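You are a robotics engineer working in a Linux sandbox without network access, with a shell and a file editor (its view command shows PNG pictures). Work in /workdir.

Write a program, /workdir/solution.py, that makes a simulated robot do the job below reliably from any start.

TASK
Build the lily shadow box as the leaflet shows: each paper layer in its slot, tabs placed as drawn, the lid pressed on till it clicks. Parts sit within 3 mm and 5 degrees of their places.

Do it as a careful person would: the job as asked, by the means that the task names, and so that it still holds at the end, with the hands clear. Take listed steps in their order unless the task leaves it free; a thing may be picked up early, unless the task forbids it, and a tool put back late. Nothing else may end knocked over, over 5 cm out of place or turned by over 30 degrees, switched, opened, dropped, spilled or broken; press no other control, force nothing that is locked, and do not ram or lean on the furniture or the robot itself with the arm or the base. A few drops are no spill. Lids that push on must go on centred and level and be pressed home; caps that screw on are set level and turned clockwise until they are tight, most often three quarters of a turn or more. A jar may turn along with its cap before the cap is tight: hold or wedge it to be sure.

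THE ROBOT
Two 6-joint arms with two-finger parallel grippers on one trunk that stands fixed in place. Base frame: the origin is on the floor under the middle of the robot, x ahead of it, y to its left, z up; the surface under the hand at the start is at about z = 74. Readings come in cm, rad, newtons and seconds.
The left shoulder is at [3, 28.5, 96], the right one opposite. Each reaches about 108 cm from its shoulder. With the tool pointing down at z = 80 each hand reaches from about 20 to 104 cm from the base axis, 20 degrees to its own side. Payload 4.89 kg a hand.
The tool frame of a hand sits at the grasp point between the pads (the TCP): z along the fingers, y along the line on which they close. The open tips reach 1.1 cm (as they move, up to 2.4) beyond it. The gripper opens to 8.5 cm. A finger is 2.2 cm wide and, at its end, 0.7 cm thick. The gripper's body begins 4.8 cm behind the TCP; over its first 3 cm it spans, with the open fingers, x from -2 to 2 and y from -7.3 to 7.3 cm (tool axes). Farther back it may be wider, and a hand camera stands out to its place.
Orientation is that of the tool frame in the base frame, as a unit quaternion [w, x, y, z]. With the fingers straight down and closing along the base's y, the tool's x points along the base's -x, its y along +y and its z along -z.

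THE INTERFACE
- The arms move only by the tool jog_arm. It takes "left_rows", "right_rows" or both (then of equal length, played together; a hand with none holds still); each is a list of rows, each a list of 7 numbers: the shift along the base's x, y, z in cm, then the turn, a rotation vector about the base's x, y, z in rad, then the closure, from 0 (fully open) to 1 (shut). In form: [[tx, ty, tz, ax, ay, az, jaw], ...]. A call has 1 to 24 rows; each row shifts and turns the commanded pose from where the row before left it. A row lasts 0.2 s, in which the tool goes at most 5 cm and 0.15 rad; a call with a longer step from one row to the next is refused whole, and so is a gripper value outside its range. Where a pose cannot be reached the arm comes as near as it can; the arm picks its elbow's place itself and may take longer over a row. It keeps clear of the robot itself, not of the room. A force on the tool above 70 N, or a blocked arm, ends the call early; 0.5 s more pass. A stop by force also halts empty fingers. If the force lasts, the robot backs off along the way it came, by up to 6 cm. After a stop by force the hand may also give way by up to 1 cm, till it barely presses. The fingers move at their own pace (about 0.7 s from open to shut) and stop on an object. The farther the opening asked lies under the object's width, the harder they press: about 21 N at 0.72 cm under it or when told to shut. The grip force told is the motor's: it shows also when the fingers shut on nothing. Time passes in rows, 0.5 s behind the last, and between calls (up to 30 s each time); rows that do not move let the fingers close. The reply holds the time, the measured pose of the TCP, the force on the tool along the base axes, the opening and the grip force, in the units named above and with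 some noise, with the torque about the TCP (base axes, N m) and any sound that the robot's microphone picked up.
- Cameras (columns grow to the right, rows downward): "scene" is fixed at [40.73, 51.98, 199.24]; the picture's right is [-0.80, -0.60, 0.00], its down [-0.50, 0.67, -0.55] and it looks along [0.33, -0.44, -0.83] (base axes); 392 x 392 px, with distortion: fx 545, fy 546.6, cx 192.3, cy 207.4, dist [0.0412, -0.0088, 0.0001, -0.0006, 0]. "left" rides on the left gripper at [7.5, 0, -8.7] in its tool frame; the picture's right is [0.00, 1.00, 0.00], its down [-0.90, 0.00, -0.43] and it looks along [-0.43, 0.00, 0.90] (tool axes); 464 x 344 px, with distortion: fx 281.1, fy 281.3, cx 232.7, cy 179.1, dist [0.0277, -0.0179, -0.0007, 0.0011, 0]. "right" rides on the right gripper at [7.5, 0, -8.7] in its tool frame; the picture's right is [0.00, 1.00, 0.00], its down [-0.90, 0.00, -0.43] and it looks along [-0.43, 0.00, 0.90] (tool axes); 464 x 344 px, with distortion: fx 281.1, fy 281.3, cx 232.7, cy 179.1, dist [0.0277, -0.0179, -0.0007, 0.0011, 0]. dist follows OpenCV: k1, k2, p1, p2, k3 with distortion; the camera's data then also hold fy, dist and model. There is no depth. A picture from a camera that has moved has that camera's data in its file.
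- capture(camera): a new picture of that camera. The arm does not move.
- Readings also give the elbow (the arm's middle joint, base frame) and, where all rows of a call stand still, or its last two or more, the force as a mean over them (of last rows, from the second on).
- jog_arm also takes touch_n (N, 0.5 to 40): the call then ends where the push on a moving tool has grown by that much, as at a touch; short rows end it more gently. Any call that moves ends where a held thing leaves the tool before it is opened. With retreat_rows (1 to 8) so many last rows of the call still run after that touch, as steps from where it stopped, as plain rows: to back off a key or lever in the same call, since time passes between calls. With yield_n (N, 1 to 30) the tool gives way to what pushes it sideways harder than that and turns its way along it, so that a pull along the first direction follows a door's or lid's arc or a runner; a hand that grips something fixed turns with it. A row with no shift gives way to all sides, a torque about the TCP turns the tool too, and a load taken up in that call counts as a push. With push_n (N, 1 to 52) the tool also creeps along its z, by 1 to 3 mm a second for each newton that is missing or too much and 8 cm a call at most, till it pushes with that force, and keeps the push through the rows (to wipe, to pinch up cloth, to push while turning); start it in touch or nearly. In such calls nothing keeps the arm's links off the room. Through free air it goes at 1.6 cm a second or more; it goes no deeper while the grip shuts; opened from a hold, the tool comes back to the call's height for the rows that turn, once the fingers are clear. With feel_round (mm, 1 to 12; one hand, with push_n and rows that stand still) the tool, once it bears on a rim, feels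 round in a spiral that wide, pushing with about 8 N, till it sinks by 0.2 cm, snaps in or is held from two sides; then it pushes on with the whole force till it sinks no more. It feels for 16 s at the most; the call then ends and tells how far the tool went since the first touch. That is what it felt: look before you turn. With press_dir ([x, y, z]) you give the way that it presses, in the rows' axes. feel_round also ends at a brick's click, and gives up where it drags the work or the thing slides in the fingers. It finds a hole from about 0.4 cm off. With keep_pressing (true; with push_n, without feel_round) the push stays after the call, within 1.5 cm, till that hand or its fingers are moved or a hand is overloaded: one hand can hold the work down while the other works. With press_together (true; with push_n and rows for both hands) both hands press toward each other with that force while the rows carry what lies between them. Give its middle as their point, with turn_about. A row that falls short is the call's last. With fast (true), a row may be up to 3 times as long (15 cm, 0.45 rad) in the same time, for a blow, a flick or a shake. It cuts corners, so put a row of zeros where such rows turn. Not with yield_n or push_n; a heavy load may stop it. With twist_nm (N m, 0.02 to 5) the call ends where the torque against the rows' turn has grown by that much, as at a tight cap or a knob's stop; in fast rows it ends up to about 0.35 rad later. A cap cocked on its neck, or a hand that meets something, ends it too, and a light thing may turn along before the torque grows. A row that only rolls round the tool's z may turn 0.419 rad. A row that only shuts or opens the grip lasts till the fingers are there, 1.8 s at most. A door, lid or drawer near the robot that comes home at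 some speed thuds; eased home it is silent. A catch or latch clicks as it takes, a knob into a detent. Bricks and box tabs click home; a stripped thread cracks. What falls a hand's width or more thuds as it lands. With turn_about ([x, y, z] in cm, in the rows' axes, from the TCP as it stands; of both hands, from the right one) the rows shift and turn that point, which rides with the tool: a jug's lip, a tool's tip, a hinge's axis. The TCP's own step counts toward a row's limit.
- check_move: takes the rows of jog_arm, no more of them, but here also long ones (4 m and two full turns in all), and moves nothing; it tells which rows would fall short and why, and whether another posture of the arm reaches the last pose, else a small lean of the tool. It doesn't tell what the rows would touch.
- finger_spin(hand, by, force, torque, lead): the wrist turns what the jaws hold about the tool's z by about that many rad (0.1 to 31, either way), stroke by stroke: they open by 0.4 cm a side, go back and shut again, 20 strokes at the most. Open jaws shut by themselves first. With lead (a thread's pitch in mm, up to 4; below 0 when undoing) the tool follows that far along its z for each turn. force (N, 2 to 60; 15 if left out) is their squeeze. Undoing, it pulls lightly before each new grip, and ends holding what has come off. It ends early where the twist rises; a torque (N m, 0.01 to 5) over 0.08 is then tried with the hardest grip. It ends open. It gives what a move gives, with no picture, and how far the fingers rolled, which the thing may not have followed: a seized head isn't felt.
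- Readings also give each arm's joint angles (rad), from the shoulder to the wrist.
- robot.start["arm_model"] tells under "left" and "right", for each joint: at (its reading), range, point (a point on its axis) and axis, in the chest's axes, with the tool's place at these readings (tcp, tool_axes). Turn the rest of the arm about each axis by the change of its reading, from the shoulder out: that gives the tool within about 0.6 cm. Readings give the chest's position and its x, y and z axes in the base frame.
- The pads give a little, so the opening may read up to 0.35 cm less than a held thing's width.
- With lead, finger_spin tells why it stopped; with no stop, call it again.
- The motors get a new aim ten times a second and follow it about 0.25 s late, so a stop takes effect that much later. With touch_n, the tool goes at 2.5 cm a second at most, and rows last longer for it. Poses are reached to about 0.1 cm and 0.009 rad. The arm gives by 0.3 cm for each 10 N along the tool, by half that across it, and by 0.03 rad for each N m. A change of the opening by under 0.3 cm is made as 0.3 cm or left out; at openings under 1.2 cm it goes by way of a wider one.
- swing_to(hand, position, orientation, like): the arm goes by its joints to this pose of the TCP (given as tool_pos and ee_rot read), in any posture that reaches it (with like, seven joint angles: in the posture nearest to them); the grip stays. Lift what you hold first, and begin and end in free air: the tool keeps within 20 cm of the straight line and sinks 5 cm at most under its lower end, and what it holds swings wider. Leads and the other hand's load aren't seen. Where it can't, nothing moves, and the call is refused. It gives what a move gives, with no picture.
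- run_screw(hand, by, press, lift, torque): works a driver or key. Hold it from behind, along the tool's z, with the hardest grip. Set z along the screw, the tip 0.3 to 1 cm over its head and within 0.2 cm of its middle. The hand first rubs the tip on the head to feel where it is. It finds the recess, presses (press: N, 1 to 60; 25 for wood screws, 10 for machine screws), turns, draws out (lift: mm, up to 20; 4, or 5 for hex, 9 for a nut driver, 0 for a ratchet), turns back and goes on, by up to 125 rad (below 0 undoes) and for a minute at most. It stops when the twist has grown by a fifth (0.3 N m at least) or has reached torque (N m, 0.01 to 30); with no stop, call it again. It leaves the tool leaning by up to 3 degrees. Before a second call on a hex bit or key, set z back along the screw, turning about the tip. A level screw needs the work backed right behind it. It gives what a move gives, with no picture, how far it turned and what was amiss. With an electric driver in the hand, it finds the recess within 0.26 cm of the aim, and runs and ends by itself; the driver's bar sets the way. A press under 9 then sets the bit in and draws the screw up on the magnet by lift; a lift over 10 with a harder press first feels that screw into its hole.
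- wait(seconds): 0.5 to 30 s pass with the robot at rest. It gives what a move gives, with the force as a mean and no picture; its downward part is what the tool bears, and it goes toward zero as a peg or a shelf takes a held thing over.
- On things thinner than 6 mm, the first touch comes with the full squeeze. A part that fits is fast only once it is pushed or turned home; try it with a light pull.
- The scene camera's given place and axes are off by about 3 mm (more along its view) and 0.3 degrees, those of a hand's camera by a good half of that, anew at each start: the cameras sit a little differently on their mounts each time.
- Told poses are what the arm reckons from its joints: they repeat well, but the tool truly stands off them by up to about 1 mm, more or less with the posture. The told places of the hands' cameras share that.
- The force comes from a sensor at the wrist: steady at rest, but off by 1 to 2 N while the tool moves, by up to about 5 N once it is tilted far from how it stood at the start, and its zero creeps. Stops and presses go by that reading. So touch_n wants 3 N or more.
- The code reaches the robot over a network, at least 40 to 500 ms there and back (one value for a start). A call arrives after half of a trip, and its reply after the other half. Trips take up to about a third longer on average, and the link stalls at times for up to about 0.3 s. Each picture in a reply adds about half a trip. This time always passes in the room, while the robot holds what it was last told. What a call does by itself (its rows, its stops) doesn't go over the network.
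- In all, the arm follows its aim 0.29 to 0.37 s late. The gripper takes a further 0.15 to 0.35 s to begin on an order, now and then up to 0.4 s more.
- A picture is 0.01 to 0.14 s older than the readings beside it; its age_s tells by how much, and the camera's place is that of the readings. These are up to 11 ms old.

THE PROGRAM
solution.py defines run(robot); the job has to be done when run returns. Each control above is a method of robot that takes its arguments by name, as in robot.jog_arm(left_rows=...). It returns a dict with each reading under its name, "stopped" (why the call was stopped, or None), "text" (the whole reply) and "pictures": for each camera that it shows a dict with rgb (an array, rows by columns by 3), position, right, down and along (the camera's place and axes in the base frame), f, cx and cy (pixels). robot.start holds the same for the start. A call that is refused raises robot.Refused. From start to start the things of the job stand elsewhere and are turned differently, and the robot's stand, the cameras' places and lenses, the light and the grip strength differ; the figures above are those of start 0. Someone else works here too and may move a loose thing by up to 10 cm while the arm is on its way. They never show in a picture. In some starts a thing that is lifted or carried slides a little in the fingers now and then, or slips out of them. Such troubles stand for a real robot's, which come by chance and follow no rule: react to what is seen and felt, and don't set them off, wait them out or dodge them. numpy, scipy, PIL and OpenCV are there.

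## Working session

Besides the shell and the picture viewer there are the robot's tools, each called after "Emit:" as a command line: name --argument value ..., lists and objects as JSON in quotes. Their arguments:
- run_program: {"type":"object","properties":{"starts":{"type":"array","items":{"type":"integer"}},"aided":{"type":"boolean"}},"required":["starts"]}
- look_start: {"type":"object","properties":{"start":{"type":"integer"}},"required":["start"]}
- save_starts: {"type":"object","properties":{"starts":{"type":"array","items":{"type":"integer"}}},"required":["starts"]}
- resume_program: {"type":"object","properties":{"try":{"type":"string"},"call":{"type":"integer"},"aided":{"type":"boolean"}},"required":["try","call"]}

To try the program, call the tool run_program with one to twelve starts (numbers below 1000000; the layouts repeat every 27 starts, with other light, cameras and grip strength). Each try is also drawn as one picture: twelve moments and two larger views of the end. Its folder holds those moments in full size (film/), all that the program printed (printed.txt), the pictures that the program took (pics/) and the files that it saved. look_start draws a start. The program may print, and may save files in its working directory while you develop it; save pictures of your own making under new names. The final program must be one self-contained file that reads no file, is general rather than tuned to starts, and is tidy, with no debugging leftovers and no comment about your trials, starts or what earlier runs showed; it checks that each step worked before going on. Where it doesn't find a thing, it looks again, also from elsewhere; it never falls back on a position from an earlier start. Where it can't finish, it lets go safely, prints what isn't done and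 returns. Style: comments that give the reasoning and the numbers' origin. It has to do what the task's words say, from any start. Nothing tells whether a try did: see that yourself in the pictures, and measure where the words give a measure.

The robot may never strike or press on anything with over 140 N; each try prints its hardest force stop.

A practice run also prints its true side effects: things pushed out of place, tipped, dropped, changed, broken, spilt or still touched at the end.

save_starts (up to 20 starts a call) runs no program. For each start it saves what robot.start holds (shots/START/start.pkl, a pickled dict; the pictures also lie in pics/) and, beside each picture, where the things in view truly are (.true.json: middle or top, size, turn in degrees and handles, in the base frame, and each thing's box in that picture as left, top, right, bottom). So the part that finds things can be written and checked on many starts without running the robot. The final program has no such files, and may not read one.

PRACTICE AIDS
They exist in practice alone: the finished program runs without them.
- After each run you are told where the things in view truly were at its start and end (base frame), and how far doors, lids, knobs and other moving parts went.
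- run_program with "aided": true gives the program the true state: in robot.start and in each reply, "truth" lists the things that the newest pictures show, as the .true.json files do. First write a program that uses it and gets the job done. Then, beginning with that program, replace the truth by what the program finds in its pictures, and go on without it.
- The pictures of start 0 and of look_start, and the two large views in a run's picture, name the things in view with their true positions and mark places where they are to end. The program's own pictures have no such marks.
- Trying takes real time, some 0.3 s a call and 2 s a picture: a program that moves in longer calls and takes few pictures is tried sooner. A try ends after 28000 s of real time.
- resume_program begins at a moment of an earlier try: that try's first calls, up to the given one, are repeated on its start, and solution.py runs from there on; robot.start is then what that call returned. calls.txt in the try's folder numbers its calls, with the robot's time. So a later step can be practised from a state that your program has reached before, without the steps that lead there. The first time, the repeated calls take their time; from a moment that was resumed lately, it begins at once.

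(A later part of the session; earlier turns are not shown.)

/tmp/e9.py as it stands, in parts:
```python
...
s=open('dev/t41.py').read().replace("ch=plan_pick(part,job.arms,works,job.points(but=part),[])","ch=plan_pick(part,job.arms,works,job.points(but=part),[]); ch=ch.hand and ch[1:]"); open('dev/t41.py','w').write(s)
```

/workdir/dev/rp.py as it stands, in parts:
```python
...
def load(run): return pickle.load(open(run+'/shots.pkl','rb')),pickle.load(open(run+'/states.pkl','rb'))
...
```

```bash
cd /workdir; sed -n 371,720p src/60_job.py
```

```text
        goals = on_table(plan_set_down(arm.name, tool, start, half, standing, list(zones), self.table)) @ tool
        solids, others = gripper_solids(arm.width + 3), self.points()
        goal = next((T for T in goals if arm_clearance(arm.name, solids, T, others, floor=0) > 1.4), goals[0])
        log('  set down',part.name,goal[:3,3])
        arm.other.park()
        self.go(arm, shifted(goal, 2 * Z), margin=2.5)
        for _ in range(2):
            if arm.T[2, 3] > goal[2, 3] + 0.2:
                arm.move(goal, shift=0.5, touch_n=6)
        part.place(arm.load_pose)
        arm.release(play=3, back=8)

    def let_go(self):
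        """Empty both hands: what is still held is set down."""
        self.rig.call("wait", seconds=1)
        for arm in self.arms.values():
            if arm.load and not arm.dropped:
                with contextlib.suppress(Lost):
                    if not arm.other.load:
                        arm.other.release(back=10)
                    self.set_down(arm)
            if arm.load:
                log('LOST',arm.load.name,arm.T[:3,3])
                arm.load.place(arm.load_pose)
                arm.release(play=3, back=3)
        for arm in self.arms.values():
            arm.move(raised(arm.name, arm.T, CLEAR_Z + 10))
            arm.park()

    # ---- making room: the arms reach only the near part of the table from straight above -----

    def slide(self, thing, path, grips, lift):
        """Move box or rack along the path, as far as one grip allows. Returns how far it went."""
        hand, grip, count = plan_slide(self.free_arms(), grips, path, self.points(but=thing))
        arm = self.arms[hand]
        log('slide',self.nm(thing),hand,count,len(path),path[0],path[-1])
        arm.other.park()
        arm.set_opening(grip.thickness + PLAY + 0.4)
        arm.travel(raised(hand, backed(thing.T @ grip.T, 16)))
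        arm.move(backed(thing.T @ grip.T, 6), shift=2, touch_n=8)
        in_place = self.locate(thing, arm)
        before = place_of(thing.T)
        if in_place and arm.grasp(thing, grip):
            poses = [shifted(T, lift * Z) @ grip.T for T in [thing.T, *on_table(path[1:count])]]
            arm.follow(poses, touch_n=20)
            arm.move(shifted(arm.T, (poses[-1][2, 3] - lift - arm.T[2, 3]) * Z), shift=0.3)
            thing.place(arm.T @ inverse(grip.T), ON_TABLE)
            arm.release(play=PLAY + 0.4 + grip.thickness - arm.width, back=6)
            self.locate(thing, arm)
        if arm.T[2, 3] < CLEAR_Z:
            arm.move(raised(hand, backed(arm.T, 10)))
        moved = place_of(thing.T) - before
        return np.array([*moved[:2], wrap(moved[2])])

    def clear_lid(self, zones):
        """Set the lid aside if it lies in one of the zones ([(place, half)]), or anyhow but flat on the table."""
        for _ in range(6):
            flat = self.lid.T[2, 2] > 0.99 and self.lid.T[2, 3] < TABLE_Z + 0.5
            if self.closed or flat and min(apart(place_of(self.lid.T), LID_HALF, *zone) for zone in zones) > 1.4:
                return
            # A rack that is yet to be pulled nearer needs room for that, and for the hand at its side.
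            later = [(place_of(rack.T) - (3, 0, 0), np.add(RACK_HALF, (7, 3))) for rack in self.racks
                     if rack.layers and rack.reach(place_of(rack.T), rack.layers) < 1]
            try:
                arm = self.fetch(self.lid)
                self.set_down(arm, zones + later)
                if self.find_again(self.lid, [arm.look()]):
                    continue
            except Lost:
                self.let_go()
            self.find_fallen(self.lid)
        raise Trouble("the lid can't be got out of the way")

    def box_reach(self, places, both):
        """The reach to spare with the layers over their slots, for the hands on their sides. It is
        better if both hands reach, as either may have to bring a layer that has fallen."""
        over = {name: on_table(places) @ shifted(in_box(name), (RIM_RISE + 2.5) * Z) @ tab_grips(name)[0].T for name in TABS}
        spares = np.min([[posture(hand, T).spare + 1 for hand in SIDE] for T in over.values()], axis=0)
        return np.min([spares.min(axis=0) if both else spares.max(axis=0)]
                      + [spare_reach(rack.hand, over[name]) for rack in self.racks for name in rack.layers], axis=0)

    def bring_box(self):
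        """Draw the box to where the hands reach it."""
        for _ in range(6):
            start = place_of(self.box.T)
            for both in (True, False):
                if self.box_reach(start, both) > 1.3 and abs(np.cos(start[2])) < 0.6:
                    return
                path = plan_box(start, lambda places: self.box_reach(places, both), self.footprints(*self.racks), self.table)
                if path is not None:
                    break
            else:
                break
            if self.lid not in [arm.load for arm in self.arms.values()]:
                self.clear_lid([(place, BAND_HALF) for place in path[::-2]] + [(path[-1], np.add(BAND_HALF, 2))])
            self.slide(self.box, path, box_grips(), lift=0.5)
        raise Trouble("the box can't be brought within reach")

    def pull_rack(self, rack, path):
        self.clear_lid([(place, RACK_HALF) for place in path[::-2]])
        outer = [grip for grip in rack_grips() if (rack.T @ grip.T)[1, 2] * SIDE[rack.hand] < 0]
        rack.pulled += self.slide(rack, path, outer, lift=0)

    def bring_rack(self, rack, name):
        """If the layer is out of reach, pull the rack so near that all in it are within."""
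        for _ in range(5):
            start = place_of(rack.T)
            if rack.reach(start, [name]) > 0.7:
                return
            others = self.footprints(self.box, *(other for other in self.racks if other is not rack))
            self.pull_rack(rack, plan_drag(start, lambda places: rack.reach(places, rack.layers), others, self.table))
        raise Trouble("a rack can't be brought within reach")

    def put_rack_back(self, rack):
        for _ in range(4):
            if np.hypot(*rack.pulled[:2]) < 2 and abs(rack.pulled[2]) < 0.2:
                return
            start = place_of(rack.T)
            self.pull_rack(rack, fine_path(start, start - rack.pulled))
        raise Trouble("a rack is not back in its place")

    # ---- building ----------------------------------------------------------------------------

    def watch_pose(self, arm):
        """From here a hand sees the rim and, between its open fingers, the face of what is held over it."""
        middle = self.box.T[:3, 3] + BOX_HEIGHT * Z
        return looking(arm.name, middle + (-26, 7 * arm.side, 16), middle + 3 * Z)

    def calibrate(self):
        """Fit the cameras' mounts to the box as seen with the wrists rolled to several angles."""
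        views = []
        for arm in self.arms.values():
            arm.other.park()
            arm.set_opening(FULL_OPEN)
            arm.camera.mount = Guess(np.eye(4), MOUNT)
            views += [arm.look(raised(arm.name, self.box.T @ frame((2 * sign, 0, 26), sign * X, -Z))) for sign in (1, -1)]
            views.append(arm.look(self.watch_pose(arm)))
        found = self.find_again(self.box, views)
        for arm in self.arms.values():
            arm.camera.mount = Guess(arm.camera.mount.T)
        if not found:
            raise Trouble("the box is not where it was put")
        self.face_window(views)

    def hold_over_box(self, arm, T):
        """Carry the load to T in the box's frame, and sight both. If the box has been moved, follow it."""
        watcher = arm.other
        for _ in range(4):
            watcher.park()
            self.go(arm, raised(arm.name, self.box.T @ T @ arm.grip.T), margin=2)
            watcher.set_opening(FULL_OPEN)
            watcher.travel(self.watch_pose(watcher))
            last = self.box.T
            self.sight_over_box(arm)
            if self.box.support > FOUND and gap(last, self.box.T)[0] < 1:
                return
            self.box.place(last)
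            self.locate(self.box, watcher)
            self.bring_box()
            if not arm.load:
                raise Lost
        raise Trouble("the box doesn't stay in its place")

    def off_home(self, part, T):
        """How far a part at T is from home, along its own axes, at its worst corners."""
        corners = all_of(*np.transpose(part.shape.solids[0]))
        offs = [apply(inverse(self.box.T @ home) @ T, corners) - corners for home in part.homes]
        return min((off[np.abs(off).argmax(axis=0), range(3)] for off in offs), key=np.linalg.norm)

    def lies_home(self, part):
        return np.abs(self.off_home(part, part.T)).max() < 0.4

    def is_home(self, part):
        """Whether both hands' cameras, from where they are, show the part in its place in the box."""
        views = [arm.look() for arm in self.arms.values()]
        if not self.find_again(self.box, views):
            return False
        home = min((self.box.T @ home for home in part.homes), key=lambda T: gap(T, part.T)[1])
        if part is self.layer:
            shows = tab_shows(part.name, home, views, [self.box, *self.layers_in_box()])
            log('  home?',part.name,'%.2f'%shows,self.off(part,home))
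            return shows > TAB_SHOWS
        part.place(home, (0.4, 0.4, 0.4, 0.005, 0.005, 0.01))
        fit(views, [part], reaches=(6, 4, 3, 2, 1.5, 1.5))
        log('  home?',part.name,'%.2f %.0f'%(part.support,part.seen),self.off_home(part,part.T))
        return part.support > FOUND and self.lies_home(part)

    def take_from_rack(self, rack, name):
        """Returns the arm that has lifted the layer out of its rack."""
        grip = tab_grips(name)[0]
        for _ in range(6):
            self.bring_rack(rack, name)
            arm = self.arms[rack.hand]
            arm.other.park()
            arm.set_opening(grip.thickness + PLAY + 0.4)
            arm.travel(raised(arm.name, backed(rack.T @ rack.layers[name] @ grip.T, 4)))
            if self.locate(rack, arm):
                break
        else:
            raise Trouble("a rack doesn't stay in its place")
        slant = next((slant for slant in (0, 0.3, 0.6) if rack.reach(place_of(rack.T), [name], slant) > 0.7), 1)
        way = [rack.T @ T for T in out_of_rack(name, rack.layers[name], slant)]
        self.layer = Part(name, LAYERS[name], rack.T @ rack.layers.pop(name), [in_box(name)], layer_grips(name))
        if not arm.grasp(self.layer, grip):
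            raise Lost
        arm.load, arm.grip = self.layer, grip
        log('took',name,slant,arm.width)
        arm.move(way[1], shift=1)
        arm.move(way[2], shift=3)
        return arm

    def insert_layer(self, arm):
        """Bring the layer's foot over its slot, feel it in, look whether it is in the right one, and
        lower it till it stands."""
        layer, home = arm.load, arm.load.homes[0]

        def over(rise):
            return self.box.T @ shifted(home, rise * Z) @ arm.grip.T

        def off():
            return self.off_home(layer, arm.load_pose)

        self.hold_over_box(arm, shifted(home, (RIM_RISE + 3.9) * Z))
        for _ in range(6):
            arm.move(over(RIM_RISE + 2.5))
            arm.move(over(RIM_RISE + 0.6), shift=1, touch_n=5)
            self.sight_over_box(arm)
            for _ in range(5):
                log('    off',off())
                if abs(off()[0]) < 0.06 and abs(off()[2]) < 0.1:
                    break
                arm.move(over(RIM_RISE + 0.6), touch_n=8)
            arm.move(shifted(arm.T, -2.2 * Z), shift=0.3, touch_n=5)
            log('    entered',off(),arm.force)
            self.sight_over_box(arm)
            if off()[1] < RIM_RISE - 0.8 and abs(off()[2]) < 0.35:
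                break
            arm.move(shifted(arm.T, (RIM_RISE + 1 - off()[1]) * Z), shift=1)
        else:
            raise Lost
        arm.other.move(backed(arm.other.T, 11))
        for _ in range(4):
            arm.move(over(-0.15), shift=0.6, touch_n=6)
            log('    down',off(),arm.force)
            if off()[1] < 0.3:
                break
        layer.place(arm.load_pose)
        arm.release(play=0.9, back=8)
        arm.set_opening(FULL_OPEN)

    def build_in(self, name):
        rack = next(rack for rack in self.racks if name in rack.layers)
        for _ in range(7):
            with contextlib.suppress(Lost):
                self.insert_layer(self.fetch(self.layer, RIM_RISE + 2) if self.layer else self.take_from_rack(rack, name))
                if self.is_home(self.layer):
                    break
            self.let_go()
            self.find_fallen(self.layer)
            if self.lies_home(self.layer):
                break
        else:
            raise Trouble(f"the {name} layer doesn't go into its slot")
        self.built.append(name)
        self.layer = None

    def press_lid(self, arm):
        """Set the lid on the box, centred and level, and press it home. Returns whether it clicked."""
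        seat = max(SEATS, key=lambda T: min(self.reach_over(arm.name, T @ arm.grip.T, 3.5), 2)
                   - 0.1 * abs(posture(arm.name, self.box.T @ T @ arm.grip.T).roll - posture(arm.name, arm.T).roll))

        def over(rise):
            return self.box.T @ shifted(seat, rise * Z) @ arm.grip.T

        def height():
            return arm.T[2, 3] - over(0)[2, 3]

        self.hold_over_box(arm, shifted(seat, 4.7 * Z))
        clicked = False
        for push in (25, 30, 35, 35):       # it snaps at about 15 N
            arm.move(over(3))
            for _ in range(3):
                arm.move(over(1.3), shift=1, touch_n=5)
                self.sight_over_box(arm)
            arm.move(over(1.3))
            for _ in range(3):
                if height() > 0.35:
                    arm.move(over(-0.2), shift=0.3, touch_n=6)
            log('  lid touch',height(),arm.force)
            if height() < 0.5:              # else it stands on the rim, 0.8 cm up
                arm.jog(np.zeros((10, 6)), push_n=push, press_dir=[0, 0, -1])
                clicked = any(sound in self.rig.reply["text"] for sound in ("snap", "click")) or self.lid_holds(arm)
                log('  lid pressed',height(),arm.force,clicked)
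            if clicked:
                self.lid.place(self.box.T @ seat)
                arm.release(play=3, back=8)
                arm.set_opening(FULL_OPEN)
                break
        return clicked

    def lid_holds(self, arm):
        """A light pull: a lid that is fast takes the box's 4.5 N along."""
        start = arm.T
        arm.move(shifted(start, 0.9 * Z), shift=0.3)
        arm.jog(np.zeros((3, 6)))
        pull = arm.force[2]
        arm.move(shifted(start, 0.4 * Z), shift=0.3, touch_n=10)
        return pull < -3.5

    def close_lid(self):
        for _ in range(7):
            clicked = False
            with contextlib.suppress(Lost):
                clicked = self.press_lid(self.fetch(self.lid, 3))
                if clicked and self.is_home(self.lid):
                    break
            self.let_go()
            self.find_fallen(self.lid)
            if clicked and self.lies_home(self.lid):
                break
        else:
            raise Trouble("the lid doesn't go on")
        self.closed = True

    def build(self):
        self.survey()
        self.bring_box()
        self.calibrate()
        for name in TABS:
            self.build_in(name)
        self.close_lid()
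        for rack in self.racks:
            self.put_rack_back(rack)


def run(robot):
    job = Job(robot)
    try:
        job.build()
    except (Trouble, robot.Refused) as trouble:
        left = [f"{name} layer" for name in TABS if name not in job.built] + ["lid"] * (not job.closed)
        print(f"Not done: {trouble}. Not in place: {', '.join(left) or 'no part'}.")
    job.let_go()
```

```bash
cd /workdir; cat src/40_arm.py src/45_grips.py
```

```text
# ----------------------------------------------------------------------------------------------
# The arms. Link lengths are those of robot.start["arm_model"]; the two arms mirror each other.
# ----------------------------------------------------------------------------------------------
SIDE = {"left": 1.0, "right": -1.0}
ARM_BASE, UPPER_ARM, FOREARM, WRIST_ASIDE, WRIST_LINK, TOOL_LENGTH = (6.0, 42.0, 96.0), 42.5, 39.2, 13.4, 10.0, 24.2
WRIST_RADIUS = 6.5
ROLL_LIMIT = 2.95       # the last joint ends at 3.05
FULL_OPEN = 8.5
CAMERA = frame((7.5, 0, -8.7), Y, (-0.43, 0, 0.90))     # a hand's camera in its tool frame
CLEAR_Z = 96.0          # an empty hand at this height passes 5 cm over the tabs

Posture = namedtuple("Posture", "spare roll joints")


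class Trouble(Exception):
    """Something that keeps the job from going on."""


class Lost(Exception):
    """A thing has left the fingers, or it is no longer known how it lies in them."""


def posture(hand, T):
    """For tool poses, elbow up: the reach to spare (cm, below 0 if out of reach), the last joint's
    angle, and where the three joints of the wrist are."""
    side, z = SIDE[hand], T[..., :3, 2]
    wrist = T[..., :3, 3] - TOOL_LENGTH * z
    wx, wy, wz = np.moveaxis(wrist - np.multiply(ARM_BASE, (1, side, 1)), -1, 0)
    out = np.sqrt(np.maximum(wx ** 2 + wy ** 2 - WRIST_ASIDE ** 2, 1e-6))
    heading = np.arctan2(wy, wx) + side * np.arctan2(WRIST_ASIDE, out)
    c, s = np.cos(heading), np.sin(heading)
    # The wrist's link is square to the tool and lies in the arm's plane.
    pitch = np.arctan2(z[..., 0] * c + z[..., 1] * s, -z[..., 2])
    link = np.stack([np.cos(pitch) * c, np.cos(pitch) * s, np.sin(pitch)], -1)
    span = np.hypot(out - WRIST_LINK * np.cos(pitch), wz - WRIST_LINK * np.sin(pitch))
    roll = -side * np.arctan2((link * T[..., :3, 1]).sum(-1), -(link * T[..., :3, 0]).sum(-1))
    inner = wrist - WRIST_LINK * link
    joints = np.stack([wrist, inner, inner + side * WRIST_ASIDE * np.stack([-s, c, 0 * c], -1)], -2)
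    return Posture(UPPER_ARM + FOREARM - span, roll, joints)


def spare_reach(hand, T):
    """The reach to spare at tool poses; -99 where the wrist can't roll that far."""
    spare, roll, _ = posture(hand, np.asarray(T))
    return np.where(np.abs(roll) < ROLL_LIMIT, spare, -99)


def toward_shoulder(hand, point):
    return unit([*(np.multiply(ARM_BASE, (1, SIDE[hand], 1)) - point)[:2], 0])


def raised(hand, T, height=0):
    """The pose at that height at least, drawn toward the shoulder as far as the reach needs."""
    T = shifted(T, max(height - T[2, 3], 0) * Z)
    inward = toward_shoulder(hand, T[:3, 3])
    for _ in range(80):
        if posture(hand, T).spare < 0.3:
            T = shifted(T, 0.5 * inward)
    return T


def line(hand, start, goal, shift, turn):
    """Poses along a straight line, eased at both ends. The last joint is run from its angle at the
    start to that at the goal, so the wrist never tries to roll through its stop."""
    side, rolls = SIDE[hand], [posture(hand, T).roll for T in (start, goal)]
    bare = [T @ pose(turn=side * roll * Z) for T, roll in zip((start, goal), rolls)]
    way, swing = step(*bare)
    angle = np.linalg.norm(swing) + abs(rolls[1] - rolls[0])
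    count = int(1.25 * max(np.linalg.norm(way) / shift, angle / turn)) + 1
    poses = []
    for t in np.linspace(0, 1, count + 1)[1:]:
        t = 0.5 * t + 0.5 * t * t * (3 - 2 * t)
        T = pose(turn=t * swing) @ bare[0] @ pose(turn=-side * (rolls[0] + t * (rolls[1] - rolls[0])) * Z)
        T[:3, 3] = start[:3, 3] + t * way
        poses.append(T)
    return poses


def backed(T, by):
    """The tool's pose drawn back along its fingers."""
    return T @ pose((0, 0, -by))


def lean(T):
    """Angle between a tool and straight down."""
    return np.arccos(np.clip(-T[..., 2, 2], -1, 1))


def looking(hand, eye, target):
    """Tool pose from which the camera looks at the target, with the fingers above it. The camera is
    at eye, or as much nearer to the shoulder as the reach needs."""
    eyes = eye + np.arange(50)[:, None] * toward_shoulder(hand, eye)
    poses = np.array([frame(eye, Y, target - eye) @ inverse(CAMERA) for eye in eyes])
    return poses[np.argmax(posture(hand, poses).spare > 0.3)]


class Arm:
    def __init__(self, rig, name):
        self.rig, self.name, self.side = rig, name, SIDE[name]
        self.camera, self.closure = Camera(), 0.0
        self.load = self.grip = None        # the part that it carries, and how it holds that

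    @property
    def T(self):
        w, x, y, z = self.rig.reply[self.name + "_ee_rot"]
        return pose(self.rig.reply[self.name + "_tool_pos"], Rotation.from_quat([x, y, z, w]).as_rotvec())

    @property
    def width(self):
        return self.rig.reply[self.name + "_grip_width"]

    @property
    def force(self):
        return np.array(self.rig.reply[self.name + "_contact_force"])

    @property
    def other(self):
        return next(arm for arm in self.rig.arms.values() if arm is not self)

    @property
    def load_pose(self):
        return self.T @ inverse(self.grip.T)

    def look(self, goal=None, height=CLEAR_Z):
        """A picture from where the hand is, or from the goal."""
        if goal is not None:
            self.travel(goal, height)
        picture = self.rig.robot.capture(camera=self.name)["pictures"][self.name]
        return View(picture, self.camera, [(arm.T, arm.width) for arm in self.rig.arms.values()])

    def jog(self, rows, **options):
        """Play rows of shift and turn; returns why they were stopped, or None."""
        rows = [[*map(float, row), self.closure] for row in rows]
        for first in range(0, len(rows), 24):
            stopped = self.rig.call("jog_arm", **{self.name + "_rows": rows[first:first + 24]}, **options)["stopped"]
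            if stopped and "left the tool" in stopped and (self.load or self.other.load):
                raise Lost
            if stopped:
                return stopped
        return None

    def follow(self, poses, **options):
        """Go through the poses, one a row, and come to rest. Returns why the arm was stopped, or None."""
        poses = [self.T, *poses, poses[-1]]
        return self.jog([np.concatenate(step(a, b)) for a, b in zip(poses, poses[1:])], **options)

    def move(self, *goals, shift=4.5, turn=0.14, **options):
        """Go in straight lines through the goals, by at most `shift` cm and `turn` rad a row."""
        poses = [self.T]
        for goal in goals:
            poses += line(self.name, poses[-1], goal, shift, turn)
        return self.follow(poses[1:], **options)

    def travel(self, goal, height=CLEAR_Z, **options):
        """Up to the height, across, and down to the goal. Returns why the arm was stopped, or None."""
        over = [raised(self.name, T, height) for T in (self.T, goal) if T[2, 3] < height - 0.2]
        return self.move(*over, goal, **options)

    def park(self):
        """Out of the other arm's way and the cameras' view. A load stays over the table."""
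        goal = frame((72 if self.load else 52, 42 * self.side, 110), -X, -Z)
        if gap(self.T, goal)[0] > 1:
            self.travel(goal, 107 if self.load else CLEAR_Z)

    def set_opening(self, width):
        closure = float(np.clip(1 - width / FULL_OPEN, 0, 1))
        if closure != self.closure:
            self.closure = closure
            self.jog(np.zeros((1, 6)))
            self.jog(np.zeros((2, 6)))

    def grasp(self, part, grip, beyond=0.1):
        """Feel the way to the grip, or so far beyond, and shut on the part; if that fails, back off again."""
        back, opening, goal = self.T, FULL_OPEN * (1 - self.closure), part.T @ grip.T

        def short():
            return (goal - self.T)[:3, 3] @ goal[:3, 2]

        for _ in range(2):      # the force sensor's noise can pass for a touch
            if short() > 0.15:
                self.move(backed(goal, -beyond), shift=1, touch_n=6)
        if short() < 0.4:
            self.set_opening(0)
            if abs(self.width - grip.thickness) < 0.15 + 0.05 * grip.thickness:
                return True
            self.set_opening(opening)
        self.move(back, shift=2)
        return False

    @property
    def dropped(self):
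        return self.load is not None and self.width < 0.4 * self.grip.thickness

    def release(self, play=1.6, back=5):
        """Open by so much, and draw the fingers off what they held."""
        self.load = self.grip = None
        self.set_opening(self.width + play)
        self.move(raised(self.name, backed(self.T, back)), shift=2)


class Rig:
    """The robot with its latest readings."""

    def __init__(self, robot):
        self.robot, self.reply = robot, robot.start
        self.arms = {name: Arm(self, name) for name in SIDE}

    def call(self, control, **arguments):
        self.reply = getattr(self.robot, control)(**arguments)
        return self.reply


# ----------------------------------------------------------------------------------------------
# Ways to hold things. A grip is the tool's pose in the frame of the thing, the thickness between
# the pads, its drawback as a cost, and whether the part can be built in with it.
# ----------------------------------------------------------------------------------------------
Grip = namedtuple("Grip", "T thickness drawback working", defaults=[False])
Pick = namedtuple("Pick", "cost hand grip")
PAD_HALF = 1.1
PLAY = 1.8              # the fingers come to a grip this much wider than its thickness
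STEEPEST = 1.35         # a tool that leans more brings the wrist down to the table
AWKWARD = 9             # a pick that costs more needs a steep lean or several hand-overs
RIM_RISE = BOX_HEIGHT - BOX_FLOOR       # a layer this far above home has its foot level with the rim


def edge_grips(point, along, inward, depth, thickness, drawback, tilts=(0,), working=False):
    """Grips over an edge. The tool comes in along `inward`, leaning to both sides along the edge by
    the tilts, till a corner of its pads is `depth` past the point. The camera is on either side."""
    grips = []
    for tilt, sign in itertools.product(sorted({*tilts, *np.negative(tilts)}), (1, -1)):
        z = inward * np.cos(tilt) + along * np.sin(tilt)
        tip = point + (depth - PAD_HALF * abs(np.sin(tilt))) * inward
        T = frame(tip - tip_reach(thickness) * z, sign * along, z)
        grips.append(Grip(T, thickness, drawback + 3 * abs(tilt), working))
    return grips


def tab_grips(name, depth=1.3, drawback=0, tilts=(0,)):
    """By the tab's faces, the tips 0.5 cm over the frame, 0.3 cm aside to clear the tab that went in
    before. First comes the one with the camera on the tab's side, which sees down the layer's edge."""
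    along = np.sign(TABS[name]) * X
    grips = edge_grips((TABS[name] - 0.3) * X, along, -Y, depth, LAYER_THICK, drawback, tilts, working=True)
    return [grip._replace(drawback=grip.drawback + (grip.T[:3, 0] @ along < 0)) for grip in grips]


def layer_grips(name):
    """By the tab; else by the faces round the rim or, as it lies flat, across a bar of the frame or
    the tab, with the tips past the layer or on the table."""
    grips, bars = tab_grips(name, tilts=(0, 0.25)) + tab_grips(name, 0.8, 2), []
    middle, half = (LAYER_HEIGHT + TAB_HEIGHT) / 2 * Y, (LAYER_HALF, (LAYER_HEIGHT - TAB_HEIGHT) / 2)
    for a, b, n in sides(half, 0):
        for spot in np.linspace(a, b, 9)[1:-1] - middle:
            for depth, drawback in ((1.6, 2), (1.1, 4)):
                grips += edge_grips(spot, unit(b - a), -n, depth, LAYER_THICK, drawback, (0, 0.3, 0.6, 0.9))
            bars.append((spot - n * BAR / 2, unit(b - a)))
    body = skin(LAYERS[name].solids[:1], 0.2)
    for face, (depth, drawback, tilts) in itertools.product((Z, -Z), ((0.9, 2.5, (0, 0.3, 0.6)), (0.37, 3, (0, 0.25)))):
        top = face * LAYER_THICK / 2
        for spot, along in bars:
            grips += edge_grips(spot + top, along, -face, depth, BAR, drawback, tilts)
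        # On the tab, each lean comes as near to the frame as leaves the fingers 2.5 mm of room.
        rows = [edge_grips(top + (TABS[name], y, 0), Y, -face, depth, 2 * TAB_HALF, drawback, (0, 0.25, 0.5))
                for y in np.arange(-2, 1, 0.2)]
        grips += [next(g for g in alike if distance(reaching(g), g.T, body) > 0.25) for alike in zip(*rows)]
    return grips


def lid_grips():
    """By the handle from above; else by the handle in other ways, by a wall, or across the body."""
    top, (length, width) = HANDLE_TOP * Z, HANDLE_HALF
    grips = edge_grips(top, X, -Z, 1.9, 2 * width, 0, working=True) + edge_grips(top, X, -Z, 1.9, 2 * width, 2, (0.4, 0.8))
    for side in (Y, -Y):
        grips += edge_grips(top - 0.7 * Z + width * side, Z, -side, 1.6, 2 * length, 3, (0, 0.4))
    for a, b, n in sides(LID_HALF, 0):
        for spot in np.linspace(a, b, 7)[2:-2]:
            grips += edge_grips(spot - n * LID_WALL / 2, unit(b - a), Z, 1.7, LID_WALL, 2, (0, 0.45, 0.9))
            grips += edge_grips(spot + LID_HEIGHT / 2 * Z, unit(b - a), -n, 1.7, LID_HEIGHT, 3, (0, 0.45))
    return grips


def box_grips():
    """On a long wall, across its band. Off the middle the box hangs askew, and a leaning tool, which
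    adds reach, is nearer to other things."""
    thick = BAND_HALF[1] - BOX_INNER[1]
    return [grip._replace(drawback=abs(x) + 3 * grip.drawback) for x in (0, 3, -3) for sign in (1, -1)
            for grip in edge_grips(np.array([x, sign * (BOX_INNER[1] + thick / 2), np.mean(BAND_Z)]),
                                   X, -Z, 2.0, thick, 0, (0, 0.3, 0.6))]


def rack_grips():
    """On the ends of the rails, from the side so that the hand clears the layers."""
    return [grip._replace(drawback=abs(place - 1.5)) for place in range(4) for x in (6, -6)
            for grip in edge_grips(np.array([x, in_rack(place)[1, 3], RAIL_TOP]), X, -Z, 1.15, 2 * RAIL_HALF[1], 0, [0.9])
            if grip.T[0, 2] * x < 0 < grip.T[2, 0]]


class Part(Body):
    """A layer or the lid, with its poses in the finished box and the grips that its shape leaves room for."""

    def __init__(self, name, shape, T, homes, grips):
        super().__init__(shape, T, ON_TABLE)
        self.name, self.homes = name, homes
        self.grips = [grip for grip in grips if distance(reaching(grip), grip.T, shape.points) > 0]

    def __str__(self):
        return self.name + " layer" * (self.name in TABS)


def reaching(grip):
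    """The space that a gripper sweeps as it comes to a grip and shuts, in its tool frame there."""
    solids = gripper_solids(grip.thickness + PLAY)
    solids[0, 0, 1], solids[1, 1, 1] = grip.thickness / 2 + 0.1, -grip.thickness / 2 - 0.1
    solids[:, 0, 2] -= 6
    return solids


def distances(solids, T, points):
    """How far the points are from cuboids given in the frame T: below 0 inside, 3 cm at the most."""
    low, high = np.moveaxis(np.asarray(solids, np.float32), 1, 0)
    points, out = apply(inverse(T), points).astype(np.float32), np.full(len(points), 3.0)
    near = ((points > low.min(axis=0) - 3) & (points < high.max(axis=0) + 3)).all(axis=1)
    beyond = [np.maximum(low[:, k, None] - points[near, k], points[near, k] - high[:, k, None]) for k in range(3)]
    out[near] = np.max(beyond, axis=0).min(axis=0, initial=3)
    return out


def distance(solids, T, points):
    return distances(solids, T, points).min(initial=3)


def clearance(solids, T, points, floor=TABLE_Z):
    """Least distance from cuboids given in the frame T to the points and to the table's level."""
    lowest = (np.asarray(solids) * T[2, :3]).min(axis=1).sum(axis=1).min() + T[2, 3]
    return min(distance(solids, T, points), lowest - floor)


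def arm_clearance(hand, solids, T, points, floor=TABLE_Z):
    """The same for a gripper with its wrist."""
    joints = posture(hand, T).joints
    wrist = min(np.linalg.norm(points - joints[:, None], axis=2).min(), joints[:, 2].min() - TABLE_Z)
    return min(clearance(solids, T, points, floor), wrist - WRIST_RADIUS)


@functools.cache
def gripper_skin(width):
    return skin(gripper_solids(width), 1.0)


def can_follow(first, second):
    """Whether a second hand can take its grip on a part while the first has one. Both must come
    from above, so they can't face each other."""
    return (first.T[:3, 2] @ second.T[:3, 2] > np.cos(2.1) and gap(first.T, second.T)[0] > 5
            and distance(reaching(second), second.T, apply(first.T, gripper_skin(first.thickness + PLAY))) > 1.5)


def detour(part, hand, grip, works):
    """The cost of the hand-overs, none, one or more, that lead from a grip to one that works."""
    if works(hand, grip):
        return 0
    other = next(name for name in SIDE if name != hand)
    return 3 if any(works(other, g) and can_follow(grip, g) for g in part.grips) else 7


def plan_pick(part, hands, works, points, failed=()):
    """The cheapest way to pick up a part as it lies, keeping off the points and, if it can be, away
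    from the tool poses that failed. works(hand, grip) tells whether no hand-over has to follow."""
    options, best = [], Pick(np.inf, None, None)
    poses = part.T @ np.array([grip.T for grip in part.grips])
    floor = min(TABLE_Z, part.points[:, 2].min())       # it may dip over the table's edge
    for hand in hands:
        spares = np.min([spare_reach(hand, T) for T in (poses, backed(poses, 6), shifted(poses, 3 * Z))], axis=0)
        for grip, T, spare in zip(part.grips, poses, spares):
            if spare > 0.5 and lean(T) < STEEPEST:
                again = sum(gap(T, old)[0] < 2.5 and gap(T, old)[1] < 0.4 for old in failed)
                cost = grip.drawback + 2 * lean(T) + 10 * max(lean(T) - 1, 0) + 0.4 * max(6 - spare, 0) + 5 * again
                options.append(Pick(cost - 0.02 * SIDE[hand] * T[1, 3], hand, grip))
    for cost, hand, grip in sorted(options, key=lambda option: option.cost):
        T, solids = part.T @ grip.T, reaching(grip)
        if cost < best.cost and clearance(solids, T, points, floor) > -0.4:
            # The tips may just touch what the part lies on; all the rest needs room, also on its way down.
            # Failing that, a brush will do: the hand feels its way, and the layers have play.
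            solids[:2, 1, 2] -= 0.6
            room = min(arm_clearance(hand, solids, U, points, floor)
                       for U in [T, *(raised(hand, shifted(backed(T, 6), rise * Z)) for rise in (2, 5, 9, 14))])
            cost += 5 * max(1.2 - room, 0) + 10 * (room < 0.1) + detour(part, hand, grip, works)
            if room > -0.3 and cost < best.cost:
                best = Pick(cost, hand, grip)
    return best


def plan_press(part, way, hands, points):
    """The hand and tool pose with which shut finger tips can press on a lying part and draw it the
    way, or None. They slip a little, so they start well inside its rim, if they can at its front."""
    low, high = part.shape.solids[0]
    inner = all_of((-0.27, 0, 0.27), (-0.27, 0, 0.27), [np.copysign(0.5, part.T[2, 2])])
    solids = gripper_solids(0)
    solids[:2, 1, 2] -= 1
    for spot in sorted(apply(part.T, (low + high) / 2 + (high - low) * inner), key=lambda spot: -spot @ way):
        for tilt, hand, sign in itertools.product((0, 0.35, 0.7), sorted(hands, key=lambda h: -SIDE[h] * spot[1]), (1, -1)):
            away = -toward_shoulder(hand, spot)
            z = away * np.sin(tilt) - Z * np.cos(tilt)
            T = frame(spot + 0.7 * np.sin(tilt) * (Z + away) - tip_reach(0) * z, sign * np.cross(Z, away), z)
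            poses = [shifted(T, by) for by in (way, 4 * Z, 0 * Z, way / 3, way / 1.5)]
            if (spare_reach(hand, poses).min() > 1 and distance(solids, T, part.points) > 0
                    and all(arm_clearance(hand, solids, U, points) > 0.5 for U in poses)):
                return hand, T
    return None


def plan_rake(part, hands, works, points, table, limit, tried):
    """How to draw a lying part to where picking it up costs less than the limit or, with no limit,
    at least into the open and nearer: (hand, tool pose, the tool's way), or None."""
    lying, middle, options = part.T, part.middle, []
    for length, angle in itertools.product((4, 8, 12, 16), np.arange(16) * np.pi / 8):
        ahead = np.array([np.cos(angle), np.sin(angle), 0])
        goal = middle + length * ahead
        if (abs(lying[2, 2]) > 0.7 and over_table(goal + 3 * ahead - 1.5 * X, table)
                and goal[0] < max(WORK_DEPTH - 4, middle[0] + 0.1)):
            rub = max((distances(part.shape.pieces, shifted(lying, s * ahead + 0.1 * Z), points) < 0).sum()
                      for s in np.arange(2, length + 1, 2))
            free = min(np.hypot(*(points - goal)[:, :2].T).min(), 14)
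            spare = max(posture(hand, frame(goal, X, -Z)).spare for hand in hands)
            again = sum(unit(old) @ ahead > 0.9 for old in tried)
            options.append((0.2 * length + 0.3 * rub - 0.5 * free + 0.5 * max(8 - spare, 0) + 5 * again, length, ahead))
    best = (np.inf, None)
    for cost, length, ahead in sorted(options, key=lambda option: option[0]):
        way = (length + 2) * ahead
        press = cost + AWKWARD < best[0] and plan_press(part, way, hands, points)
        if press:
            part.place(shifted(lying, length * ahead))
            pick = plan_pick(part, hands, works, points).cost
            part.place(lying)
            if pick <= limit and cost + min(pick, 25) < best[0]:
                best = (cost + min(pick, 25), (*press, way))
    return best[1]


def plan_lift(hand, part, grip, points):
    """The first move with a part that was just gripped: out of a slot, from under something or, by a
    swing about its lowest edge, out of another layer's window. It rubs little on the points, and the
    rise after it hooks none."""
    start, solids = part.T @ grip.T, gripper_solids(grip.thickness)
    top = start[2, 3] + max(points[:, 2].max() - part.points[:, 2].min(), 6)
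    points = points[np.linalg.norm(points[:, :2] - part.middle[:2], axis=1) < 18]
    foot = part.points[part.points[:, 2] < part.points[:, 2].min() + 0.3].mean(axis=0)
    axis = unit(np.cross(part.middle - foot, Z) + 1e-6 * X)
    ways = [Z, *part.T[:3, :3].T, *-part.T[:3, :3].T, -start[:3, 2]]
    ways += [unit([np.cos(a), np.sin(a), rise]) for a in np.arange(8) * np.pi / 4 for rise in (0.25, 1)]

    def gaps(T):
        return np.minimum(distances(part.shape.pieces, T @ inverse(grip.T), points), distances(solids, T, points))

    def rub(a, b, stride, margin):
        return stride * sum((np.maximum(margin - gaps(T), 0) ** 2).sum() for T in line(hand, a, b, stride, stride / 8))

    def moved(move):
        return pose(foot + move[:3], move[3:]) @ shifted(start, -foot)

    def better(best, move):
        cost = 0.1 * np.linalg.norm(move[:3] - 2.5 * Z) + np.linalg.norm(move[3:])
        if cost < best[0] and move[2] > 0.2 and spare_reach(hand, moved(move)) > 0.3:
            cost += rub(moved(move), raised(hand, moved(move), top), 0.6, 0.7)
            if cost < best[0]:
                cost += 30 * rub(start, moved(move), 0.35, touching)
                return min(best, (cost, move), key=lambda option: option[0])
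        return best

    # The fits are off by a few millimetres, so what seems to touch the part already may seem to pass through it.
    touching = np.where(np.minimum(gaps(start), distances(part.shape.solids, part.T, points)) < 0.3, -1, 0.05)
    best, rng = (np.inf, np.append(2.5 * Z, 0 * Z)), np.random.default_rng(0)
    for swing, length, way in itertools.product((0, 0.25, 0.5), (2.5, 5, 1, 8), [way for way in ways if way[2] > 0.2]):
        best = better(best, np.append(length * way, swing * axis))
    for stride in np.geomspace(1, 0.3, 200):
        if best[0] > 2:
            best = better(best, best[1] + stride * rng.normal(0, (1, 1, 1, 0.1, 0.1, 0.1)))
    log('  lift cost %.1f'%best[0],best[1])
    return moved(best[1])


def plan_hand_over(giver, works, points, table):
    """Where to hold out the giver's load, and the other hand's grip on it. The two tools form a V
    over the back of the work place, with each wrist on its own side."""
    part, held, taker = giver.load, giver.grip, giver.other
    turns = np.tile(np.eye(4), (3000, 1, 1))
    turns[:, :3, :3] = Rotation.from_quat(np.random.default_rng(0).normal(size=(len(turns), 4))).as_matrix()
    places = np.concatenate([shifted(turns @ pose(-part.shape.middle), (x, 0, 101)) for x in table[0] + np.array([13, 20])])

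    def cost(arm, poses):
        spare, roll, joints = posture(arm.name, poses)
        able = (spare > 2) & (np.abs(roll) < 2.7) & (lean(poses) < 1.15) & (arm.side * joints[:, 0, 1] > 12)
        return np.where(able, 2 * lean(poses) ** 2 + 0.3 * np.maximum(6 - spare, 0) - 0.1 * poses[:, 0, 3], np.inf)

    costs = cost(giver, places @ held.T)
    places, costs = places[np.isfinite(costs)], costs[np.isfinite(costs)]
    grips = [g for g in part.grips if g.drawback < 4 and g.thickness != BAR and can_follow(held, g)]
    options = []
    for grip in grips:
        total = costs + np.maximum(*(cost(taker, backed(places @ grip.T, by)) for by in (0, 12)))
        total += grip.drawback + 2 * detour(part, taker.name, grip, works)
        options += [(total[k], places[k], grip) for k in np.argsort(total)[:5] if np.isfinite(total[k])]
    for _, T, grip in sorted(options, key=lambda option: option[0]):
        if all(arm_clearance(arm.name, reaching(g), T @ g.T, points) > 2 for arm, g in ((giver, held), (taker, grip))):
            return T, grip
    raise Lost
```

```bash
cd /workdir; cat dev/t36.py dev/rp.py dev/final.py dev/pics.py dev/ft.sh; ls runs/027_start25 runs/027_start25/pics | tail -60
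```

```text
# t36.py run:call[:filter] ... verbose finder on one case
exec(open('/workdir/dev/t34.py').read())
for a in sys.argv[1:]:
    run,call,*flt=a.split(':')
    def log(*x):
        l=' '.join(map(str,x))
        if not flt or any(f in l for f in flt): print(l[:130])
    for name,st,nx,shots,t in cases('runs/'+run,9):
        if st['call']!=int(call): continue
        st=dict(st); st['layer']=st['layer'] and (name,st['layer'][1])
        job=restore(st,shots[0]['read']); part=job.layer if name!='lid' else job.lid
        V=[view(job,s) for s in shots]; l0=log; log=lambda *a:0
        for thing in (job.box,*job.racks): job.find_again(thing,V[:4])
        log=l0; T0=part.T; print(a,t['centre'],t['tilt'],job.table)
        for n in (4,8):
            part.place(shifted(T0,(TABLE_Z+0.8-apply(T0,part.shape.points)[:,2].min())*Z)); job.fit_fallen(part,V[:n],part.middle[:2],(26,26))
        tile([draw(v,[part],1,scenery=job.bodies(but=part)) for v in V],4,'view/a.png')
# offline replay helpers
import pickle,json,glob,sys,time,os
for f in sorted(glob.glob('/workdir/src/[1-9]*.py')): exec(open(f).read())
np.set_printoptions(precision=2, suppress=True, linewidth=200)
VERB=[False]
def log(*a):
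    if VERB[0]: print(*a)
def qT(p,q):
    T=np.eye(4); T[:3,:3]=Rotation.from_quat([q[1],q[2],q[3],q[0]]).as_matrix(); T[:3,3]=p; return T
def grippers(r): return [(qT(r[h+'_tool_pos'],r[h+'_ee_rot']),r[h+'_grip_width']) for h in ('left','right')]
def trueT(t):
    c=np.array(t['centre']); T=pose(c,np.radians(t['yaw'])*Z)
    if 'layer' in t['name']: return T@pose((0,0,6.8))@UPRIGHT
    return T@pose((0,0,-t['size'][2]/2))
def load(run): return pickle.load(open(run+'/shots.pkl','rb')),pickle.load(open(run+'/states.pkl','rb'))
class FakeRobot:
    Refused=RuntimeError
    def __init__(s,start): s.start=start
_parts={}
def part_of(name,T):
    if name not in _parts:
        n=name.split()[0]
        _parts[name]=Part('lid',lid_shape(),T,SEATS,lid_grips()) if n=='lid' else Part(name,LAYERS[n],T,[in_box(n)],layer_grips(n))
    _parts[name].place(T,ON_TABLE); return _parts[name]
def restore(st,read,job=None):
    job=job or Job(FakeRobot(read))
    job.box=Body(box_shape(),st['box'],ON_TABLE); job.lid=part_of('lid',st['lid']); job.table=st['table']; job.built=list(st['built']); job.closed=st['closed']
    job.layer=st['layer'] and part_of(*st['layer'])
    job.racks=[]
    for T,l,p in st['racks']:
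        r=Rack(T); r.layers=dict(l); r.pulled=p.copy(); job.racks.append(r)
    for n,(M,tint,c) in st['cams'].items():
        a=job.arms[n]; a.camera.mount=Guess(M); a.camera.table_tint=tint; a.closure=c
    return job
def view(job,s): return View(s,job.arms[s['cam']].camera,grippers(s['read']))
def truth(s,name):
    key='shadow box lid' if name=='lid' else 'shadow box' if name=='box' else name.split()[0]+' paper layer'
    return next((t for t in s['truth'] or [] if t['name']==key),None)
Job.nm=lambda s,b:''; Job.err=lambda s,b:''; Job.off=lambda s,p,T:apply(T,p.shape.middle)
def draw(view,bodies,sc=2,reach=1.5,scenery=()):
    im=np.clip(view.image*np.array([160,140,120]),0,255).astype(np.uint8)[...,::-1]
    im=cv2.resize(im,None,fx=sc,fy=sc,interpolation=cv2.INTER_CUBIC)
    for b in bodies:
        P,n,o,w,l=find_edges(view,b,[x for x in [*bodies,*scenery] if x is not b],reach)
        if not len(P): continue
        uv=view.project(P)[0]
        for p,oo,ww in zip(uv,o,w):
            cv2.circle(im,tuple(np.round(((p+.5)*sc-.5)*16).astype(int)),20,(0,255,0) if abs(oo)<.7 and ww>.3 else (0,0,255),-1,cv2.LINE_AA,4)
    return im
def tile(ims,cols,out):
    H=max(i.shape[0] for i in ims);W=max(i.shape[1] for i in ims)
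    o=np.zeros(((len(ims)+cols-1)//cols*H,cols*W,3),np.uint8)
    for k,i in enumerate(ims): o[k//cols*H:k//cols*H+i.shape[0],k%cols*W:k%cols*W+i.shape[1]]=i
    cv2.imwrite(out,o)
# builds the clean solution.py: the sources without the log lines
import glob,re,ast
src=''.join(open(f).read() for f in sorted(glob.glob('/workdir/src/[0-9]*.py')))
out=''.join(l for l in src.splitlines(True) if not re.match(r'\s*log\(',l))
ast.parse(out); assert 'log(' not in out.replace('np.log(','').replace('log(red','').replace('log(blue','').replace('log(green','')
open('/workdir/solution.py','w').write(out)
print(len(out.splitlines()),'lines; longest',max(map(len,out.splitlines())))
# pics.py out scale cols run:call,call ...
import sys,pickle,cv2,numpy as np
out,sc,cols=sys.argv[1],float(sys.argv[2]),int(sys.argv[3]); ims=[]
for a in sys.argv[4:]:
    run,calls=a.split(':'); S=pickle.load(open('/workdir/runs/'+run+'/shots.pkl','rb'))
    for c in calls.split(','):
        s=min(S,key=lambda s:abs(s['call']-int(c)))
        i=cv2.resize(np.ascontiguousarray(s['rgb'][...,::-1]),None,fx=sc,fy=sc,interpolation=cv2.INTER_CUBIC if sc>=1 else cv2.INTER_AREA); cv2.putText(i,f"{run} {s['call']} {s['cam']} {s['tag']}",(2,12),0,0.4,(0,0,255),1); ims.append(i)
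H,W=ims[0].shape[:2]; o=np.zeros(((len(ims)+cols-1)//cols*H,cols*W,3),np.uint8)
for k,i in enumerate(ims): o[k//cols*H:k//cols*H+H,k%cols*W:k%cols*W+W]=i
cv2.imwrite(out,o)
cd /workdir; export OMP_NUM_THREADS=1 OPENBLAS_NUM_THREADS=1; ls -d "$@" | xargs -P2 -n1 python3 dev/t34.py 2>&1 | sort > /tmp/ft.txt
echo "cases $(wc -l < /tmp/ft.txt)  overview ok $(cut -d'|' -f2 /tmp/ft.txt | grep -c ok)  all ok $(cut -d'|' -f3 /tmp/ft.txt | grep -c ok)"; grep -vE '\| ok.*\| ok' /tmp/ft.txt
194_right.json
194_right.png
197_left.json
197_left.png
199_left.json
199_left.png
201_left.json
201_left.png
204_left.json
204_left.png
209_left.json
209_left.png
229_left.json
229_left.png
231_left.json
231_left.png
234_right.json
234_right.png
236_right.json
236_right.png
240_left.json
240_left.png
242_left.json
242_left.png
244_left.json
244_left.png
246_left.json
246_left.png
249_left.json
249_left.png
251_left.json
251_left.png
254_right.json
254_right.png
256_right.json
256_right.png
260_left.json
260_left.png
262_left.json
262_left.png
264_left.json
264_left.png
266_left.json
266_left.png
268_left.json
268_left.png
270_left.json
270_left.png
274_right.json
274_right.png
276_right.json
276_right.png
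279_left.json
279_left.png
281_left.json
281_left.png
284_left.json
284_left.png
286_left.json
286_left.png
```

```bash
cd /workdir; python -c "
import pickle
S=pickle.load(open('runs/027_start25/shots.pkl','rb'))
print([(s['call'],s['cam'],s['tag']) for s in S if 175<s['call']<210])
print([t for t in S[-1]['truth'] if 'cream' in t['name'] or t['name']=='shadow box'])
"; grep -n "in slot" runs/027_start25/log.txt | tail -8; python dev/pics.py view/a.png 1 4 027_start25:186,188,191,193,197,199,201,204
```

```text
[(189, 'left', 'overview<find_fallen'), (191, 'left', 'overview<find_fallen'), (194, 'right', 'overview<find_fallen'), (196, 'right', 'overview<find_fallen'), (199, 'left', 'look_round<find_fallen'), (201, 'left', 'look_round<find_fallen'), (203, 'left', 'look_round<find_fallen'), (205, 'left', 'look_round<find_fallen'), (207, 'left', 'overview<find_fallen'), (209, 'left', 'overview<find_fallen')]
[{'name': 'shadow box', 'centre': [72.7, 3.8, 80.4], 'size': [15.7, 9.5, 12.8], 'yaw': 88.0, 'tilt': 0, 'foot_top_z': [74.0, 86.8]}, {'name': 'cream paper layer', 'centre': [70.0, 3.9, 81.8], 'size': [13.2, 0.4, 13.6], 'yaw': 93.0, 'tilt': 0, 'foot_top_z': [75.0, 88.6]}]
65:158   in slot? cream 6 0.42 sup 0.25 ERR [ 1.88 -1.12 -8.43] tilt 0/33
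81:166   in slot? cream 2 0.19 sup 0.41 ERR [ 0.02 -1.1  -8.49] tilt 0/33
106:197   in slot? cream 0 0.18 sup 0.42 ERR [-0.52 -0.03  0.  ] tilt 0/0
122:205   in slot? cream 0 0.20 sup 0.50 ERR [-0.51 -0.06  0.03] tilt 0/0
141:215   in slot? cream 0 0.10 sup 0.46 ERR [-0.46 -0.08 -0.13] tilt 0/0
157:223   in slot? cream 0 0.13 sup 0.48 ERR [-0.49 -0.05  0.05] tilt 0/0
176:233   in slot? cream 0 0.18 sup 0.46 ERR [-0.47 -0.11 -0.04] tilt 0/0
192:241   in slot? cream 0 0.20 sup 0.48 ERR [-0.5  -0.08  0.09] tilt 0/0
```

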